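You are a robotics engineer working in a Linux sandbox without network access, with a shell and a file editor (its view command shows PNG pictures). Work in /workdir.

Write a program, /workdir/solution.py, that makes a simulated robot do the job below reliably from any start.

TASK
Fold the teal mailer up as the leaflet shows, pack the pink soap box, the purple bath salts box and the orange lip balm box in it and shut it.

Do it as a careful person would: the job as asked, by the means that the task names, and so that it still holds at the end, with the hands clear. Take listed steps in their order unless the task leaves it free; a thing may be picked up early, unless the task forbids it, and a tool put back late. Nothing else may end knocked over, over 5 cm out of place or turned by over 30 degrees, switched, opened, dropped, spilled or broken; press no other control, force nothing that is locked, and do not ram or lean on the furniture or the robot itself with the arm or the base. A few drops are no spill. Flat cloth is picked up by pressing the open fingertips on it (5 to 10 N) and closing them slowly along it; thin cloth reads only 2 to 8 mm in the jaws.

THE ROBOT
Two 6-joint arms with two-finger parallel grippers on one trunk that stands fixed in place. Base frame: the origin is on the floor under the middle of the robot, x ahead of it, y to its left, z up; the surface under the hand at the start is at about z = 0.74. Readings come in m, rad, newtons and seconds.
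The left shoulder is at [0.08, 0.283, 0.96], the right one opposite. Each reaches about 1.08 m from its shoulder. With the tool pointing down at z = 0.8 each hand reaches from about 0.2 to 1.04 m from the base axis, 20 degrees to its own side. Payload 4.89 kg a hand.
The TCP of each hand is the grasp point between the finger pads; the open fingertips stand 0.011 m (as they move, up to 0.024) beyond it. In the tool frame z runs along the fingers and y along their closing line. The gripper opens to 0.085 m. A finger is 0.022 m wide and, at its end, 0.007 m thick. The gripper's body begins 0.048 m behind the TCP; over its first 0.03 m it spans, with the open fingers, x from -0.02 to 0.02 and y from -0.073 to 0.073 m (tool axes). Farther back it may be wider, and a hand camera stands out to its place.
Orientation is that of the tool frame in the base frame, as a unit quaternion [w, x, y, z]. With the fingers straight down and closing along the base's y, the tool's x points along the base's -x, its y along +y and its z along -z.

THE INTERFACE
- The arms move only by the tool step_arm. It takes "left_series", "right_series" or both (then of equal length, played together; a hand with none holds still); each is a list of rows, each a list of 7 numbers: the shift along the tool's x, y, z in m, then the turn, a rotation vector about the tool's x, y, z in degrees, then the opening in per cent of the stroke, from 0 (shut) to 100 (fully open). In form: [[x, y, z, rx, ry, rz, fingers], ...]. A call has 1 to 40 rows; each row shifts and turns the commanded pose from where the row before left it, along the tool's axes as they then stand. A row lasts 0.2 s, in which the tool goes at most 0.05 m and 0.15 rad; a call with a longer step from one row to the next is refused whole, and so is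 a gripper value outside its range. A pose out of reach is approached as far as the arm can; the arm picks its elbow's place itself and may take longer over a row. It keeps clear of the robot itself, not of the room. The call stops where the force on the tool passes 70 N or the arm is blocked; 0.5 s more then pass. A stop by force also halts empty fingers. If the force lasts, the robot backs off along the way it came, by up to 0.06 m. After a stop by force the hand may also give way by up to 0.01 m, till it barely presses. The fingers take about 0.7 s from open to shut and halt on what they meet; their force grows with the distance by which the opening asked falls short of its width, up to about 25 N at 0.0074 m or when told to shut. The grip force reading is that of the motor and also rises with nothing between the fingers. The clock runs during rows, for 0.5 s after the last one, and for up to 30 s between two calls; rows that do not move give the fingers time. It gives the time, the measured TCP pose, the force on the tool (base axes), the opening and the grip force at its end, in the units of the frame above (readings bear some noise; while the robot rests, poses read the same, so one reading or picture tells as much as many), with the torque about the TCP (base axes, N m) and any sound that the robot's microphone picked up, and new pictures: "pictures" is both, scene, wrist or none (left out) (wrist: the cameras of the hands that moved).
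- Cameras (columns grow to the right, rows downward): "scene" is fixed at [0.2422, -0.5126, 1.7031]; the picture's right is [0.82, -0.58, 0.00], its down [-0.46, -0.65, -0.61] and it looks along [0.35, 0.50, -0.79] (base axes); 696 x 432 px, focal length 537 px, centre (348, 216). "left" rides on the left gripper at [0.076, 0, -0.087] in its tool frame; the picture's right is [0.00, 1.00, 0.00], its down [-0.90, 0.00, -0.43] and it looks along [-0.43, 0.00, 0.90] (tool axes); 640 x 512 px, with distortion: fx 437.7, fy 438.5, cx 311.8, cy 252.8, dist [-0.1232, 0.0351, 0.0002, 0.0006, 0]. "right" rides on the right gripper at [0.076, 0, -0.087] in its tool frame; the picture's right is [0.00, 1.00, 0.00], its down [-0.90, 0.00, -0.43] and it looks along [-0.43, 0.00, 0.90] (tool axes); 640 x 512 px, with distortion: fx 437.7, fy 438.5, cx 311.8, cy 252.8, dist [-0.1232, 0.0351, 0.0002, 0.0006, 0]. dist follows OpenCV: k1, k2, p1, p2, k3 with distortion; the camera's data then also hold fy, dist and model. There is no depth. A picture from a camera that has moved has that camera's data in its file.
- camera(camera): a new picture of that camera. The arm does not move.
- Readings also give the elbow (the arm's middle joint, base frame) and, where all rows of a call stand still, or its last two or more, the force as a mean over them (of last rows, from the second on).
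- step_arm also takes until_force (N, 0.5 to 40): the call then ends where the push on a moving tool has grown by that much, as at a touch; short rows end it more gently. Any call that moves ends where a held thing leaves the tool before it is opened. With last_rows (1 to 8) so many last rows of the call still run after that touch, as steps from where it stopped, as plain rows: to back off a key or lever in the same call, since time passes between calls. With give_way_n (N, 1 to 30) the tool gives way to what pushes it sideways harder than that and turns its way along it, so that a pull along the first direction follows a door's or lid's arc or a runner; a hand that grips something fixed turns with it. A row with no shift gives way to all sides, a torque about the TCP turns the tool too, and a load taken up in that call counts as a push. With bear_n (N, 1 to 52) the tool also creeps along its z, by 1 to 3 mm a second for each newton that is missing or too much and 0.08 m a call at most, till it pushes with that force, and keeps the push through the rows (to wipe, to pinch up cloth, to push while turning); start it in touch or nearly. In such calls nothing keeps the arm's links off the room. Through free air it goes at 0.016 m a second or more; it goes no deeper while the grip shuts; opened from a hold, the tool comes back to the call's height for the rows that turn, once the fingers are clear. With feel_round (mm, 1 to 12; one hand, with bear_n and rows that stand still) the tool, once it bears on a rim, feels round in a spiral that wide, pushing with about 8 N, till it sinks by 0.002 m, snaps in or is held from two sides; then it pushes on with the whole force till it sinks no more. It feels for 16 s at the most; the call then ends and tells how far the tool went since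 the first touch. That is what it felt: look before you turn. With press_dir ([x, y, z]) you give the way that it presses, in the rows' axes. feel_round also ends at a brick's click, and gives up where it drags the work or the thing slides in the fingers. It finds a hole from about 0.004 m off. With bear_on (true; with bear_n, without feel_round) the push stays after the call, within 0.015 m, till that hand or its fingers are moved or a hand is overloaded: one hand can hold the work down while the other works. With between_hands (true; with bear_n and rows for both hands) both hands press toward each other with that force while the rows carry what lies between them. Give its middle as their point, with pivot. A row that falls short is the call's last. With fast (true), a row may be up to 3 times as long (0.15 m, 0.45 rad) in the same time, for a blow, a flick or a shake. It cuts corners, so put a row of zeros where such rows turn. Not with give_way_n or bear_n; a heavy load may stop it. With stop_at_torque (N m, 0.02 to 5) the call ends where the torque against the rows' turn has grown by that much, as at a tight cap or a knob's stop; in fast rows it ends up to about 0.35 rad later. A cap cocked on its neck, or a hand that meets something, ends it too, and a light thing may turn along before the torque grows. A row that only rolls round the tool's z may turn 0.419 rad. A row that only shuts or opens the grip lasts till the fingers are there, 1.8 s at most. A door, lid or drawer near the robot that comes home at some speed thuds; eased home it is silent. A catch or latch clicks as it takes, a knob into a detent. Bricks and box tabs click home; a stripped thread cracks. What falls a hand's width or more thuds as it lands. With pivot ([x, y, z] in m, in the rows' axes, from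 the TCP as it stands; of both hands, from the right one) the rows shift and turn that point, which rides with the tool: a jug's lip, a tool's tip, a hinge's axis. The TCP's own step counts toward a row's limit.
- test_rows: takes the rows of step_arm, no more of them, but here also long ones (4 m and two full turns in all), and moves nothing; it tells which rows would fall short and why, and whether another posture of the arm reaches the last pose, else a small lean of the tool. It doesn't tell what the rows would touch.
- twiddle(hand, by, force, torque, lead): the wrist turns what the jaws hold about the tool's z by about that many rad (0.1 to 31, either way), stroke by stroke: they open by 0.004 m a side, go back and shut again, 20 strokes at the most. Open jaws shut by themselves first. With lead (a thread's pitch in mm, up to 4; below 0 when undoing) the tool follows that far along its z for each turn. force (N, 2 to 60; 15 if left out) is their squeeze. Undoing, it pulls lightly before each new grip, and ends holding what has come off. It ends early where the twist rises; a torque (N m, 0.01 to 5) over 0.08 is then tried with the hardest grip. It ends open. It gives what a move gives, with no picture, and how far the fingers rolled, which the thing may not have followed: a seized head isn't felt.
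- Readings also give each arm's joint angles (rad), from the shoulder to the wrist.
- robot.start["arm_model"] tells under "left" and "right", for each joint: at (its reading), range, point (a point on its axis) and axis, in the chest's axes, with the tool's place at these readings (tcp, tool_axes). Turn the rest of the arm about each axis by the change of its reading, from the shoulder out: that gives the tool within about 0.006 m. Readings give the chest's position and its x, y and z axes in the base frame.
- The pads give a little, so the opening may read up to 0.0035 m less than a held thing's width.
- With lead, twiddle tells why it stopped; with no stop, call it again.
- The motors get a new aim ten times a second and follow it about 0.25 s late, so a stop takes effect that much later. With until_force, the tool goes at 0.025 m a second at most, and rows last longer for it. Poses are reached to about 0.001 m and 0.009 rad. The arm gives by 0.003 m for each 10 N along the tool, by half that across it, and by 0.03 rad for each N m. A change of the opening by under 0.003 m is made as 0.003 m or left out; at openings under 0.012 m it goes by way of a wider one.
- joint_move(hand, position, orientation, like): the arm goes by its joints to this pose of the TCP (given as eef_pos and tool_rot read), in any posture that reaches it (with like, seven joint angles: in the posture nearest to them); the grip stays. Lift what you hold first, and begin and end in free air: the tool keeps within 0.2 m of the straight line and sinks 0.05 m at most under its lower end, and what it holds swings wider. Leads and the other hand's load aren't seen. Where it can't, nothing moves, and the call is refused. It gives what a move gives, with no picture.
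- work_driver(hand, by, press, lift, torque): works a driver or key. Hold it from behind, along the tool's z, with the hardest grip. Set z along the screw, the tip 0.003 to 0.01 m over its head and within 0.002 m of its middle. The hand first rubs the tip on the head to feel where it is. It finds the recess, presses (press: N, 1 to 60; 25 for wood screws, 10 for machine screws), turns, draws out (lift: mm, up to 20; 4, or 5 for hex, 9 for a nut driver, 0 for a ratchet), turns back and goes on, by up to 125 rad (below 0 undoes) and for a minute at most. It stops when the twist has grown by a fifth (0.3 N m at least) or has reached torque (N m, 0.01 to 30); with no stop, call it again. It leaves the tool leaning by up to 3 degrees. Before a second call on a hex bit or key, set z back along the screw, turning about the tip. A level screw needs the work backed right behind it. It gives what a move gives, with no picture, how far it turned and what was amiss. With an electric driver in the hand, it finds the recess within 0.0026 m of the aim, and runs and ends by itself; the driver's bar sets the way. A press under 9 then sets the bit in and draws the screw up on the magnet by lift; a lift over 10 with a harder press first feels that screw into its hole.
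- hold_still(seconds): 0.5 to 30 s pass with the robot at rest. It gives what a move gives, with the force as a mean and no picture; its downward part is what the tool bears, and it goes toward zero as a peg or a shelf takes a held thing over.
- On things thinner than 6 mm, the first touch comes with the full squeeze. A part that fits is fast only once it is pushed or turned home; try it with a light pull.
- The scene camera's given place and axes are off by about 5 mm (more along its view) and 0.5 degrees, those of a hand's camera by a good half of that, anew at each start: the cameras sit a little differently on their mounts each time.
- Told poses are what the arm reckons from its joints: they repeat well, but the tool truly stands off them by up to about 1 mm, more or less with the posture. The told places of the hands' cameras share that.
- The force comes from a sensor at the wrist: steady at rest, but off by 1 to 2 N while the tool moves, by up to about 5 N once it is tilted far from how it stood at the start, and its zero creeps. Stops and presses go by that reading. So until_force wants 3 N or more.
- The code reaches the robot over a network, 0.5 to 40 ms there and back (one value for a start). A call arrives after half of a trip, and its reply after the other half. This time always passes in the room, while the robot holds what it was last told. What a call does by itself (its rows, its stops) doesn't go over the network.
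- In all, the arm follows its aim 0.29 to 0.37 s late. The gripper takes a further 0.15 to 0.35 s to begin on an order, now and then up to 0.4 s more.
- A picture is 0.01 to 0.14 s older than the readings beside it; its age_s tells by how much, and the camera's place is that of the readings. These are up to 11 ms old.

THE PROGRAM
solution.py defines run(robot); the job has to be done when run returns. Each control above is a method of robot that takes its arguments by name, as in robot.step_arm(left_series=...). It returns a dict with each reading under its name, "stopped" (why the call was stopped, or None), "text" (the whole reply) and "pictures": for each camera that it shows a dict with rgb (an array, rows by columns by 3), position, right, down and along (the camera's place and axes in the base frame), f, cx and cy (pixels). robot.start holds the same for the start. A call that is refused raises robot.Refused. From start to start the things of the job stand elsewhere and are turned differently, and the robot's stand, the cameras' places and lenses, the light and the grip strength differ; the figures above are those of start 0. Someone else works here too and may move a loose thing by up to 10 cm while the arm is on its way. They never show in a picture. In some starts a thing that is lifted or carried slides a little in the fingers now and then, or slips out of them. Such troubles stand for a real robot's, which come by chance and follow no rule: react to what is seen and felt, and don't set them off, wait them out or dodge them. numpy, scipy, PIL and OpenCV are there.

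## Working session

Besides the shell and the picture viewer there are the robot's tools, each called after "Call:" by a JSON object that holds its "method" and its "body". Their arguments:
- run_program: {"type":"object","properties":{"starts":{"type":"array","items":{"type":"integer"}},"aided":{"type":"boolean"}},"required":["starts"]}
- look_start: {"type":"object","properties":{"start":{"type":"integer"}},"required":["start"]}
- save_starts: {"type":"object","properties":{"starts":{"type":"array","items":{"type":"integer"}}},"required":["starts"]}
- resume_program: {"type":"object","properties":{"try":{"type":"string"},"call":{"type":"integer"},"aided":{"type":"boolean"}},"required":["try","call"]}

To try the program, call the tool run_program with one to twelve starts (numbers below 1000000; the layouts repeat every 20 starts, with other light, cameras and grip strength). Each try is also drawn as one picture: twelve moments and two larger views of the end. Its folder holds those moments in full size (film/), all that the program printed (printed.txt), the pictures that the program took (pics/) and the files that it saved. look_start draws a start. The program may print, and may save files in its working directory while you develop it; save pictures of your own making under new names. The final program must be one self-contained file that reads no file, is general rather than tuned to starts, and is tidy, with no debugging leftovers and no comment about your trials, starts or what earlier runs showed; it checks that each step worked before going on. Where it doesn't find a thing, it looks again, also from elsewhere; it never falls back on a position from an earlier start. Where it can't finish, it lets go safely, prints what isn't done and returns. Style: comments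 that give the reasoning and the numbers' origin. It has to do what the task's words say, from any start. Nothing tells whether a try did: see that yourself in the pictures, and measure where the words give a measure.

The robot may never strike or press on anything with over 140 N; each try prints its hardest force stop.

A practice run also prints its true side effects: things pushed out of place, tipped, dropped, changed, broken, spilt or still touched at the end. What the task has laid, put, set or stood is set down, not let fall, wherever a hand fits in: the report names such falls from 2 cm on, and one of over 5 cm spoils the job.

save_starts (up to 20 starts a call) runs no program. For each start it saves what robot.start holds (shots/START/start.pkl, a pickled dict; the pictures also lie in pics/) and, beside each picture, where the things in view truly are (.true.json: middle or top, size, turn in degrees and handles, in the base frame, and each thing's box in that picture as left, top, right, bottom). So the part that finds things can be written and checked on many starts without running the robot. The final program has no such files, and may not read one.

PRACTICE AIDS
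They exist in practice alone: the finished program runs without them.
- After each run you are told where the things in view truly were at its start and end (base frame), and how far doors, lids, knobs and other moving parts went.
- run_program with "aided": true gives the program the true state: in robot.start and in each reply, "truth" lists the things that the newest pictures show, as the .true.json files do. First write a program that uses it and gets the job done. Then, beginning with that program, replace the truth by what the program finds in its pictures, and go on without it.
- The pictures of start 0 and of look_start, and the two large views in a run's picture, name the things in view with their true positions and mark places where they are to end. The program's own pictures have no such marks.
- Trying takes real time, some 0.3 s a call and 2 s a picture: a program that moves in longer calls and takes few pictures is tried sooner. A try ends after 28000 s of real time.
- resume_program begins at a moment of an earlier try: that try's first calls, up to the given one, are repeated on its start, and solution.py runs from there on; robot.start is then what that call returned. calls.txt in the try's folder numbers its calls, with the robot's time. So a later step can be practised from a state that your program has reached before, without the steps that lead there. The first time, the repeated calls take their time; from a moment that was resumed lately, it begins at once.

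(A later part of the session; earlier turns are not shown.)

```bash
cd /workdir && ls && ls dev && wc -l src/*
```

```text
dev
pics
runs
shots
solution.py
src
start0
view
L
base0.py
base1.py
base2.py
c2.py
chk.py
close_ok.py
dat.py
e.py
e1.py
ed.py
geo.py
hook.py
it.py
lib.py
mk
mock.py
mockall
model.py
pack_old.py
st.py
st2.py
st3.py
vs.py
vt.py
vv
vz.py
x_lock.py
   71 src/1_head.py
  106 src/2_model.py
  333 src/3_vision.py
  210 src/4_hands.py
  151 src/5_ways.py
  723 src/6_job.py
 1594 total
```

```bash
cd /workdir && cat src/6_job.py | head -420
```

```text
# ------------------------------------------------------------------ the job

Step = namedtuple('Step', 'name done attempt tries', defaults=[5])
CLEAR = 265                        # fingertips at this height pass over the upright lid and flap
SHOULDER = {LEFT: np.array([60, 420, 220]), RIGHT: np.array([60, -420, 220])}   # the arms' second joints
GRIP_POINT = np.array([0, 60, CARD])    # the middle of the flat blank's area
SCOOP_ROOM = np.array([(-255, 0, 0), (255, 0, 0), (0, 315, 0)])     # where fingers ride on the table
ORBIT = 18                         # radius of the circles in which the blank is slid while it is turned
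SQUEEZE = 3                        # asked under a box's width: about 10 N, which a light carton bears

INSIDE = 85                        # from the middle to an inner wall


def carried(points, pose):
    """Points of the mailer's (or a box's) frame in the room."""
    return points @ turn(Z, pose[2]).T + (pose[0], pose[1], 0)


def box_rim(name, pose):
    return carried(item_edges(ITEMS[name], 8)[0], pose)


class Job:
    def __init__(self, robot):
        self.hands = Hands(robot)
        self.state = {'x': 600, 'y': 150, 'yaw': 0, **dict.fromkeys(HINGES, 0.0), **dict.fromkeys(MOUNT_SPREAD, 0.0)}
        self.expected = {}          # what the last attempt should have changed
        self.free = set()           # hinges that have been worked on, and that no locked wall holds
        self.locked = set()         # sides whose wall has clicked home
        self.views = []             # the newest pictures of the mailer
        self.loose = {}             # boxes on the table: x, y, yaw in the room
        self.packed = {}            # boxes in the mailer: u, v, yaw in its frame
        self.table = None
        self.last_look = None       # the arms' readings at that time: while they stand, nothing has been moved
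        self.calibrated = False

    def stages(self):
        """Lists of steps, in the leaflet's order."""
        def folding(name, hinge, least, attempt, *arguments):
            return Step(name, lambda: self.state[hinge] > least or Lid(self.state).tucked, lambda: attempt(*arguments))

        def placing(place, *slack):
            return Step('bring the mailer into reach', lambda: self.is_at(place, *slack) or Lid(self.state).tucked,
                        lambda: self.bring_to(place), 10)

        def for_sides(make):
            return [make(side) for side in (RIGHT, LEFT)]

        front, back, sides = self.work_places()
        lid_up = Step('raise the lid', lambda: Lid(self.state).angle < 17 or Lid(self.state).tucked, self.raise_lid)
        return [
            [placing(front), Step('calibrate the cameras', lambda: self.calibrated, self.calibrate),
             folding('fold the front wall up', 'front wall', 66, self.fold_front)],
            [placing(back), folding('fold the back wall up', 'back wall', 66, self.fold_back)],
            [placing(sides, 30, 9),
             *for_sides(lambda side: Step(f'fold the {side} ears in', lambda: not self.open_ears(side),
                                          lambda: self.fold_ears(side))),
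             *for_sides(lambda side: Step(f'lock the {side} wall', lambda: side in self.locked,
                                          lambda: self.fold_side(side)))],
            [lid_up, placing(sides, 60, 15),
             *(Step(f'pack the {name}', lambda name=name: name in self.packed, lambda name=name: self.pack(name))
               for name in ITEMS)],
            [lid_up, placing(sides, 60, 15),
             *for_sides(lambda side: folding(f'fold the {side} wing in', side + ' wing', 81, self.fold_wing, side)),
             folding('fold the flap in', 'flap', 40, self.fold_flap),
             Step('shut the lid', lambda: Lid(self.state).angle > 85, self.shut_lid)]]

    def work_through(self, stage):
        """Attempt the first step that is not done and look at the outcome, until the last one is done."""
        tries = Counter()
        while not stage[-1].done():
            step = next(step for step in stage if not step.done())
            tries[step.name] += 1
            if tries[step.name] > step.tries:
                raise GiveUp(f'could not {step.name}')
            self.expected = {}
            self.hands.work_in(*pose_of(self.state))
            try:
                step.attempt()
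            except Blocked as why:
                print(f'{step.name}: {why}')
            self.look()

    # -------------------------------------------------------------- looking

    def pictures(self, aims):
        """Move the hands' cameras; aims gives (target, eye) in the room for each hand."""
        self.hands.work_in()
        try:
            self.hands.move_both({hand: [looking_at(*aim), Pose()] for hand, aim in aims.items()})
        except Blocked:
            pass                    # a picture tells its camera's place, wherever the hand has got to
        return [self.hands.picture(hand) for hand in aims]

    def overview(self, shift=0):
        """Pictures of the whole table from 490 mm, each hand on its own side and well off the left wall."""
        views = []
        for x, tilt in ((380, 5), (600, 10), (800, 22)):
            targets = {LEFT: np.array([x + shift, 300, 0]), RIGHT: np.array([x + shift, -170 + 2 * shift, 0])}
            views += self.pictures({hand: (target, target + 490 * (cos(tilt) * Z - sin(tilt) * U))
                                    for hand, target in targets.items()})
        return views

    def survey(self):
        for shift in (0, 50, -40):
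            views = self.overview(shift)
            if self.find_mailer(views, 340, 180) and all([self.find_box(name, views, (650, 50), 600) for name in ITEMS]):
                self.table = Table(views, self.state, self.loose.values())
                return
        raise GiveUp('could not find the mailer and the three boxes')

    def withdraw(self):
        """Let go, and lift both hands straight up."""
        hands = self.hands
        for hand in SIDE:
            if hands.opening(hand) > hands.width[hand] + 2:
                hands.grip(hand, hands.opening(hand) + 16)
        for _ in range(3):
            low = [hand for hand in SIDE if hands.tip(hand, felt=True)[2] < CLEAR - 15]
            try:
                if low:
                    hands.move_both({hand: hands.rising(hand, CLEAR) for hand in low})
                return
            except Blocked as why:
                print(f'lifting the hands: {why}')

    def look(self):
        """Fit the model to pictures from the front left and the front right."""
        if self.hands.reading is self.last_look:
            return
        self.withdraw()
        x, y, _ = pose_of({**self.state, **self.expected})
        middle = np.array([np.clip(x, 430, 660) - 120, np.clip(y, -20, 170), 410])    # where both arms get to
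        self.views = self.pictures({hand: ((x + 20, y, 40), middle - 140 * SIDE[hand] * V) for hand in SIDE})
        if not (self.find_mailer(self.views, 130, 45)
                or any(self.find_mailer(self.overview(shift), 340, 180) for shift in (0, 50))):
            raise GiveUp('lost sight of the mailer')
        self.last_look = self.hands.reading

    def look_again(self, hand):
        """Taking hold may shift the mailer: fit its pose to a picture from where the other hand waits."""
        views = [self.hands.picture(hand)]
        self.state = fit_edges(self.state, POSE_SPREAD, views, mailer_outline, (14, 10, 6, 3, 2))
        self.hands.work_in(*pose_of(self.state))

    def find_mailer(self, views, span, spin):
        self.free |= set(self.expected) & set(HINGES)
        state = follow_mailer(self.state, self.expected, self.free, views, span, spin)
        if state:
            self.state, self.expected, self.views = state, {}, views
        return bool(state)

    def find_box(self, name, views, around, span):
        found = find_item(ITEMS[name], views, self.state, around, span)
        if found is not None:
            self.loose[name] = found
        return found is not None

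    def calibrate(self):
        """A camera that sits off its told place sees the blank move as the hand rolls. Fitting one
        blank to pictures at three rolls tells how each camera sits."""
        views = []
        for roll in (180, 90, 270):
            targets = {hand: carried(np.array([150 * SIDE[hand], 50, 0]), pose_of(self.state)) for hand in SIDE}
            views += self.pictures({hand: (target, target + turn(Z, roll) @ (120, 0, 390))
                                    for hand, target in targets.items()})
        state = fit_edges(self.state, {**POSE_SPREAD, **MOUNT_SPREAD}, views, mailer_outline, (12, 8, 5, 3, 2, 2))
        if on_teal(state, views) > 0.85 and np.linalg.norm(pose_of(state) - pose_of(self.state)) < 12:
            self.state, self.calibrated = state, True

    # -------------------------------------------------------------- making room

    def work_places(self):
        """Where the mailer is to lie, its front toward the robot. For the front wall a finger rides
        on the table 145 mm before it; for the back wall the arm has to get behind the flap; for the
        side walls the left arm, which stands 520 mm out from the middle, has to clear the room's wall."""
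        table = self.table
        x = max(450, table.front + 145)
        places = np.array([(x, 110, -90), (x, 110, -90) if x < 510 else (max(510, table.front + 45), 160, -90),
                           (min(x, max(560, table.front + 100)), table.wall - 560, -90)])
        for place in places[:2]:
            place[1] += max(range(0, 121, 15), key=lambda by: min(
                20, table.clearance(carried(EDGE_PLACE, place + (0, by, 0))).min()))
        return places

    def is_at(self, place, far=20, askew=7):
        off = pose_of(self.state) - place
        return np.hypot(*off[:2]) < far and abs(nearest(off[2], 0, 360)) < askew

    @staticmethod
    def swept(points, route):
        """The places that points of the mailer's frame pass on its way through these poses."""
        return np.vstack([carried(points, a + share * (b - a)) for a, b in zip(route, route[1:])
                          for share in np.linspace(0, 1, 2 + int(np.linalg.norm((b - a) * (1, 1, 4)) / 20))])[:, :2]

    def route_to(self, place):
        """Poses on the way there: straight, or by a spot with room to turn the blank round."""
        start = pose_of(self.state)
        goal = np.array([*place[:2], nearest(place[2], start[2], 360)])
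        routes = [[start, goal]]
        if abs(goal[2] - start[2]) > 35:
            for spot in grid(self.table.front + np.arange(130, 420, 40), self.table.wall - np.arange(280, 481, 40), [0]):
                routes.append([start, *([*(spot - turn(Z, yaw) @ GRIP_POINT)[:2], yaw] for yaw in (start[2], goal[2])), goal])

        def cost(route):
            squeeze = max(0, 25 + ORBIT - self.table.clearance(self.swept(EDGE_PLACE[::2], route)).min())
            return 40 * squeeze + 30 * len(route) + np.linalg.norm(np.diff(route, axis=0)[:, :2], axis=1).sum()

        return min(map(np.array, routes), key=cost)

    def bring_to(self, place):
        """Drag the mailer there. While it is flat, first clear the boxes from all the room it will take."""
        if len(self.locked) == 2:
            return self.pull(place)
        if self.state['front wall'] > 30:
            return self.drag(place)
        route = self.route_to(place)
        later = self.work_places() + (0, 0, route[-1][2] + 90)
        blank = np.vstack([EDGE_PLACE[::2], SPOT_PLACE, SCOOP_ROOM])
        taken = cKDTree(np.vstack([self.swept(blank[:-len(SCOOP_ROOM)], route), self.swept(blank, later[:2]),
                                   self.swept(blank[np.abs(blank[:, 1]) < 70], later[1:])]))
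        for name in ITEMS:
            if taken.query(box_rim(name, self.loose[name])[:, :2])[0].min() < 20:
                self.set_aside(name, taken)
                self.look()
        self.drag(next((pose for pose in route[1:] if not self.is_at(pose)), place))

    def drag(self, place):
        """Press the open fingers on the card, which slides more easily on the table than under them."""
        hands, start = self.hands, pose_of(self.state)
        spin = nearest(place[2] - start[2], 0, 360)
        if self.state['back wall'] < 30:
            point, width, axes = GRIP_POINT, STROKE, tool(170 - spin / 2)
        else:
            point, width, axes = np.array([0, -5, CARD]), 70, turn(Z, start[2]) @ tool(-90, 0, -18)     # under the flap
        here, there = carried(point, start), carried(point, place)
        self.step_aside(RIGHT)
        hands.move(LEFT, [Pose(here - 140 * axes[:, 2] + 140 * Z, axes, width), Pose(here - 140 * axes[:, 2])])
        hands.move(LEFT, [Pose(here + 3 * Z - gap * axes[:, 2]) for gap in (18, 10, 3)])
        hands.press(LEFT, 20)
        self.expected = dict(zip(('x', 'y', 'yaw'), (*place[:2], start[2] + spin)))
        # The table grips the card further out than the fingers do, so the card only turns with them while
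        # it slides, 4.5 mm for each degree. Where the way is shorter than that, the hand circles on it.
        length = np.linalg.norm(there - here)
        laps = np.ceil((4.5 * abs(spin) - length) / (2 * np.pi * ORBIT)) if 3 * abs(spin) > length else 0
        way, first = [], hands.tip(LEFT)
        for share in steps(0, 1, 1 / max(1, abs(spin) / 3, 14 * laps)):
            circling = ORBIT * min(1, 4 * laps * share, 4 * laps * (1 - share)) * turn(Z, 360 * laps * share) @ U
            # The card lags behind the fingers by a tenth to a fifth.
            way.append(Pose(first + 1.15 * (there - here) * share + circling, turn(Z, 1.1 * spin * share) @ axes))
        hands.move(LEFT, way, step=9)
        hands.move(LEFT, hands.rising(LEFT, 0) + [Pose(way[-1].tip - 140 * way[-1].axes[:, 2])])

    def pull(self, place):
        """The finished tray is stiff enough to be taken along by its front wall."""
        hands, start = self.hands, pose_of(self.state)
        change = np.array([*place[:2], nearest(place[2], start[2], 360)]) - start
        self.pinch_front(LEFT, Pose(np.array([200, -60, 290]), tool(-90)))
        tip, axes = hands.tip(LEFT), hands.aim[LEFT][1]
        hands.work_in()
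        self.expected = dict(zip(('x', 'y', 'yaw'), start + change))
        hands.move(LEFT, [Pose(carried(tip, start + share * change), turn(Z, share * change[2]) @ axes)
                          for share in steps(0, 1, 0.1)], step=10)
        hands.work_in(*start + change)
        self.release_front(LEFT)

    # -------------------------------------------------------------- folding

    def scoop(self, hand, swing, legs):
        """Flat card leaves no room for a finger under it. So the fingertips ride on the table, press on
        the cut edge and carry it up by friction; the crease keeps a little of that. legs: (angle, N)."""
        hands, start = self.hands, swing.against_edge(0) + 4 * swing.outward
        hands.move(hand, [Pose(start + 40 * Z, tool(swing.camera), 0)] + [Pose(start + z * Z) for z in (14, 7, 3)], step=30)
        hands.press(hand, 5, rows=9)       # half a millimetre higher, the fingertips would ride over the card
        hands.press(hand, legs[0][1] + 1, rows=8 if legs[0][1] > 10 else 14, direction=-swing.outward, stay=False)
        angle = 0
        for goal, force in legs:
            off = hands.tip(hand) - swing.against_edge(angle)
            hands.move(hand, [Pose(swing.against_edge(a) + off) for a in steps(angle, goal, 3)], bear=(force, -swing.outward))
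            angle = goal
        hands.move(hand, [Pose(swing.against_edge(a) + (2 + 0.2 * (angle - a)) * swing.outward) for a in steps(angle, 5, 6)])

    def get_under(self, hand, swing, keys, angle):
        """Come down with the panel's edge between the fingers, and close in on it."""
        outside, here = swing.outside(keys, angle), self.hands.tip(hand)
        above = max(swing.edge(angle, 0)[2] + 25, outside.tip[2] + 25)
        self.hands.move(hand, [Pose(here + max(above - here[2], 0) * Z), outside._replace(tip=outside.tip * (1, 1, 0) + above * Z),
                               outside, swing.under_edge(keys, angle)])

    def bend(self, hand, swing, keys, start, end, rest):
        """Turn a panel from start to end by its edge, and follow it back till it has come to rest."""
        hands = self.hands
        self.get_under(hand, swing, keys, start)
        hands.move(hand, swing.arc(keys, start, end, 3))
        hands.wait(3)
        outside = swing.outside(keys, rest)
        hands.move(hand, swing.arc(keys, end, rest, 6) + [outside, Pose(outside.tip + 55 * Z)])

    def fold_front(self):
        hands, angle = self.hands, self.state['front wall']
        self.expected = {'front wall': 78}
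        # The holder leans back out of the wall's way; far out on the table only the left arm can.
        hand, holder = (LEFT, RIGHT) if self.state['x'] < 560 else (RIGHT, LEFT)
        side, holding = SIDE[hand], tool(90, 0, 25)
        swing = Swing(np.array([22 * side, -56.5, 0]), -V, 65, -90 + 90 * side)
        hands.move_both({hand: [Pose(np.array([120 * side, -110, 290]), tool(swing.camera), 0),
                                Pose(np.array([22 * side, -135, 110]))],
                         holder: [Pose(np.array([-90 * side, 20, 290]), tool(90), STROKE),
                                  Pose(np.array([0, 25, 80]), holding)]})
        hands.hold(holder, np.array([0, 20, CARD]), holding, STROKE, brace=-3)
        if angle < 9:
            self.scoop(hand, swing, [(38, 12)])
        # Beyond 142 degrees the ears' feet would meet the side panels.
        keys = [(8, 30, 5, 30), (20, 30, 13, 30), (55, 30, 16, 30), (90, 30, 16, 28), (142, 42, 16, 24)]
        self.bend(hand, swing, keys, max(8, angle - 4), 142, 66)

    def back_lever(self, state, wing):
        """The back wall is turned with the lid as a lever: by the flap's edge, or by the left wing's
        edge right beside the flap, which strains the lid's crease less. Gives the swing and its angle."""
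        bends = np.cumsum([state['back wall'], state['lid'], state['flap']])
        edge = np.dot((65, 99.5, 0) if wing else (65, Lid.LENGTH, Lid.FLAP), np.c_[cos(bends), sin(bends)])
        return Swing(np.array([-103 * wing, 56.5, 0]), V, np.hypot(*edge) - 1, -180), bearing(edge)

    def fold_back(self):
        """In two goes: the hand that holds the floor has to make way before the wall comes over it."""
        hands, state = self.hands, self.state
        keys = [(4, 22, 12, 60), (15, 22, 20, 60), (36, 20, 20, 50), (90, 10, 18, 50), (150, 0, 18, 50)]
        lever, angle = self.back_lever(state, wing=True)
        hands.move_both({LEFT: [Pose(np.array([-190, 60, 290]), tool(-180), 0), Pose(np.array([-190, 260, 240]))],
                         RIGHT: [Pose(np.array([90, -20, 290]), tool(-90), 70)]})
        if state['back wall'] > 30:
            self.expected = {'back wall': 79}
            hands.move(RIGHT, [Pose(np.array([180, 0, 150]), tool(0, 20), STROKE)])
            hands.hold(RIGHT, np.array([180, 0, CARD]), tool(0, 20), STROKE)
            return self.bend(LEFT, lever, keys, angle - 4, 151, 68)
        self.expected = {'back wall': 43, 'lid': 3, 'flap': 14}
        if self.back_lever(state, wing=False)[1] < 2.5:
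            hands.move(RIGHT, [Pose(np.array([0, 160, 100]), tool(-90, 0, -20), STROKE)])
            hands.hold(RIGHT, np.array([0, 160, CARD]), tool(-90, 0, -20), STROKE, brace=3)
            hands.move(LEFT, [Pose(np.array([-100, 310, 120])), Pose(np.array([0, 300, 60]))])
            self.scoop(LEFT, Swing(231 * V, V, Lid.FLAP, -180), [(42, 12)])
            hands.move(RIGHT, hands.rising(RIGHT, 60))
            state = {**state, 'flap': 15}
        hands.move(RIGHT, [Pose(np.array([0, -18, 75]), tool(-90, 0, -12), 70)])
        hands.hold(RIGHT, np.array([0, -5, CARD]), tool(-90, 0, -12), 70)
        if angle < 12:              # three creases spring back by 14 degrees each before one keeps anything
            flap, start = self.back_lever(state, wing=False)
            self.bend(LEFT, flap, keys, max(start - 3, 3.8), 48 + angle, 12)
        self.bend(LEFT, lever, keys, max(angle - 4, 6), 86, 32)

    def hold_floor(self, holder, start):
        """One hand holds the floor from its own side, while the other one waits at start. Once a side is
        locked, the front and back walls stand upright, and only the shut fingers fit between them."""
        side, (place, width) = SIDE[holder], (30, 0) if holder in self.locked else (38, 24)
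        axes = tool(-90 + 90 * side, 18 * side, -3)
        self.hands.move_both({holder: [Pose(np.array([90 * side, -45, 290]), axes, width), Pose(np.array([70 * side, -30, 180])),
                                       Pose(np.array([(place + 14) * side, -16, 70]))],
                              OTHER[holder]: [Pose(np.array([-200 * side, -45, 290]), start.axes, 0), start]})
        self.hands.hold(holder, np.array([place * side, 0, CARD]), axes, width)
        self.look_again(OTHER[holder])

    def open_ears(self, hand):
        return [] if hand in self.locked else [end for end in ('back', 'front') if self.state[f'{hand} {end} ear'] < 66]

    def fold_ears(self, hand):
        hands, side, ends = self.hands, SIDE[hand], self.open_ears(hand)
        self.expected = {f'{hand} {end} ear': 80 for end in ends}
        self.hold_floor(OTHER[hand], Pose(np.array([190 * side, -30, 150]), tool(-90 + 90 * side)))
        for name in ends:
            end, wall = (1 if name == 'back' else -1), np.clip(self.state[name + ' wall'], 76, 90)
            way = [ear_pose(side, end, wall, angle) for angle in np.linspace(-15 if end > 0 else -28, 146, 13)]
            tip, axes, _ = way[0]
            if end > 0:
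                hands.move(hand, [Pose(np.array([175 * side, 20, 70]), axes, 0)])
                hands.move(hand, [Pose(np.array([170 * side, tip[1], 45]))] + way, step=15)
            else:
                hands.move(hand, [Pose(np.array([135 * side, -60, 100]), axes, 0)])
                hands.move(hand, [Pose(tip + 50 * Z)] + way, step=15)
            hands.wait(3)
            back_off = [ear_pose(side, end, wall, angle) for angle in (110, 70)]
            hands.move(hand, back_off + [Pose(back_off[-1].tip + (45 * side, -10 * end, 60))])

    def fold_side(self, hand):
        """Raise the outer wall, roll the inner wall over the ears and press its tabs into the floor."""
        hands, side, holder = self.hands, SIDE[hand], OTHER[hand]
        outer, top, inner = (self.state[f'{hand} {name}'] for name in ('outer wall', 'wall top', 'inner wall'))
        self.expected = {**{f'{hand} {name}': 90 for name in ('outer wall', 'wall top', 'inner wall', 'back ear', 'front ear')},
                         'front wall': 89, 'back wall': 88}
        self.hold_floor(holder, Pose(np.array([220 * side, 0, 170]), tool(-90)))
        rolled = top + inner
        if outer + rolled < 26:
            swing = Swing(161.7 * side * U, side * U, 67, -90)
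            hands.move(hand, [Pose(np.array([235 * side, 0, 80]))])
            if outer + rolled < 9:      # more than 8 N on the flat panels would buckle them upward at a crease
                self.scoop(hand, swing, [(15, 8), (38, 12)])
            keys = [(8, 25, 5, 30), (22, 25, 7, 30), (45, 25, 15, 30)]
            self.bend(hand, swing, keys, max(8, outer + rolled - 4), 88, 28)
            outer, rolled = 0, 33
        curls = np.linspace(np.clip(rolled, 33 - outer, 95), np.clip(rolled, CURL, 95), 9)
        rolled, outer = curls[-1], min(outer, 88)
        way = [raise_pose(side, outer, angle) for angle in np.unique(curls)]
        way += [raise_pose(side, angle, rolled) for angle in steps(outer, 91, 3.5)]
        outside = way[0]._replace(tip=way[0].tip + 26 * side * U)
        hands.move(hand, [outside._replace(tip=outside.tip + 45 * Z), outside])
        hands.move(hand, way, step=8)
        hands.clicked = False
        for _ in range(3):
            hands.move(hand, [roll_pose(side, angle) for angle in steps(rolled, 133, 5)])
            if holder not in self.locked:
                self.hold_ears(holder)
            self.press_home(hand)
            if hands.clicked:
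                break
            rolled = 160
        hands.move(hand, [Pose(hands.tip(hand) + 70 * lid_dir(20), width=30)], step=20)
        self.look()
        # A wall that is not held by its tabs springs back to about 50 degrees.
        if self.state[hand + ' outer wall'] > 78 and (hands.clicked or outer > 78):
            self.locked.add(hand)
            held = {f'{hand} {name}': 90 for name in SIDE_PANELS}
```

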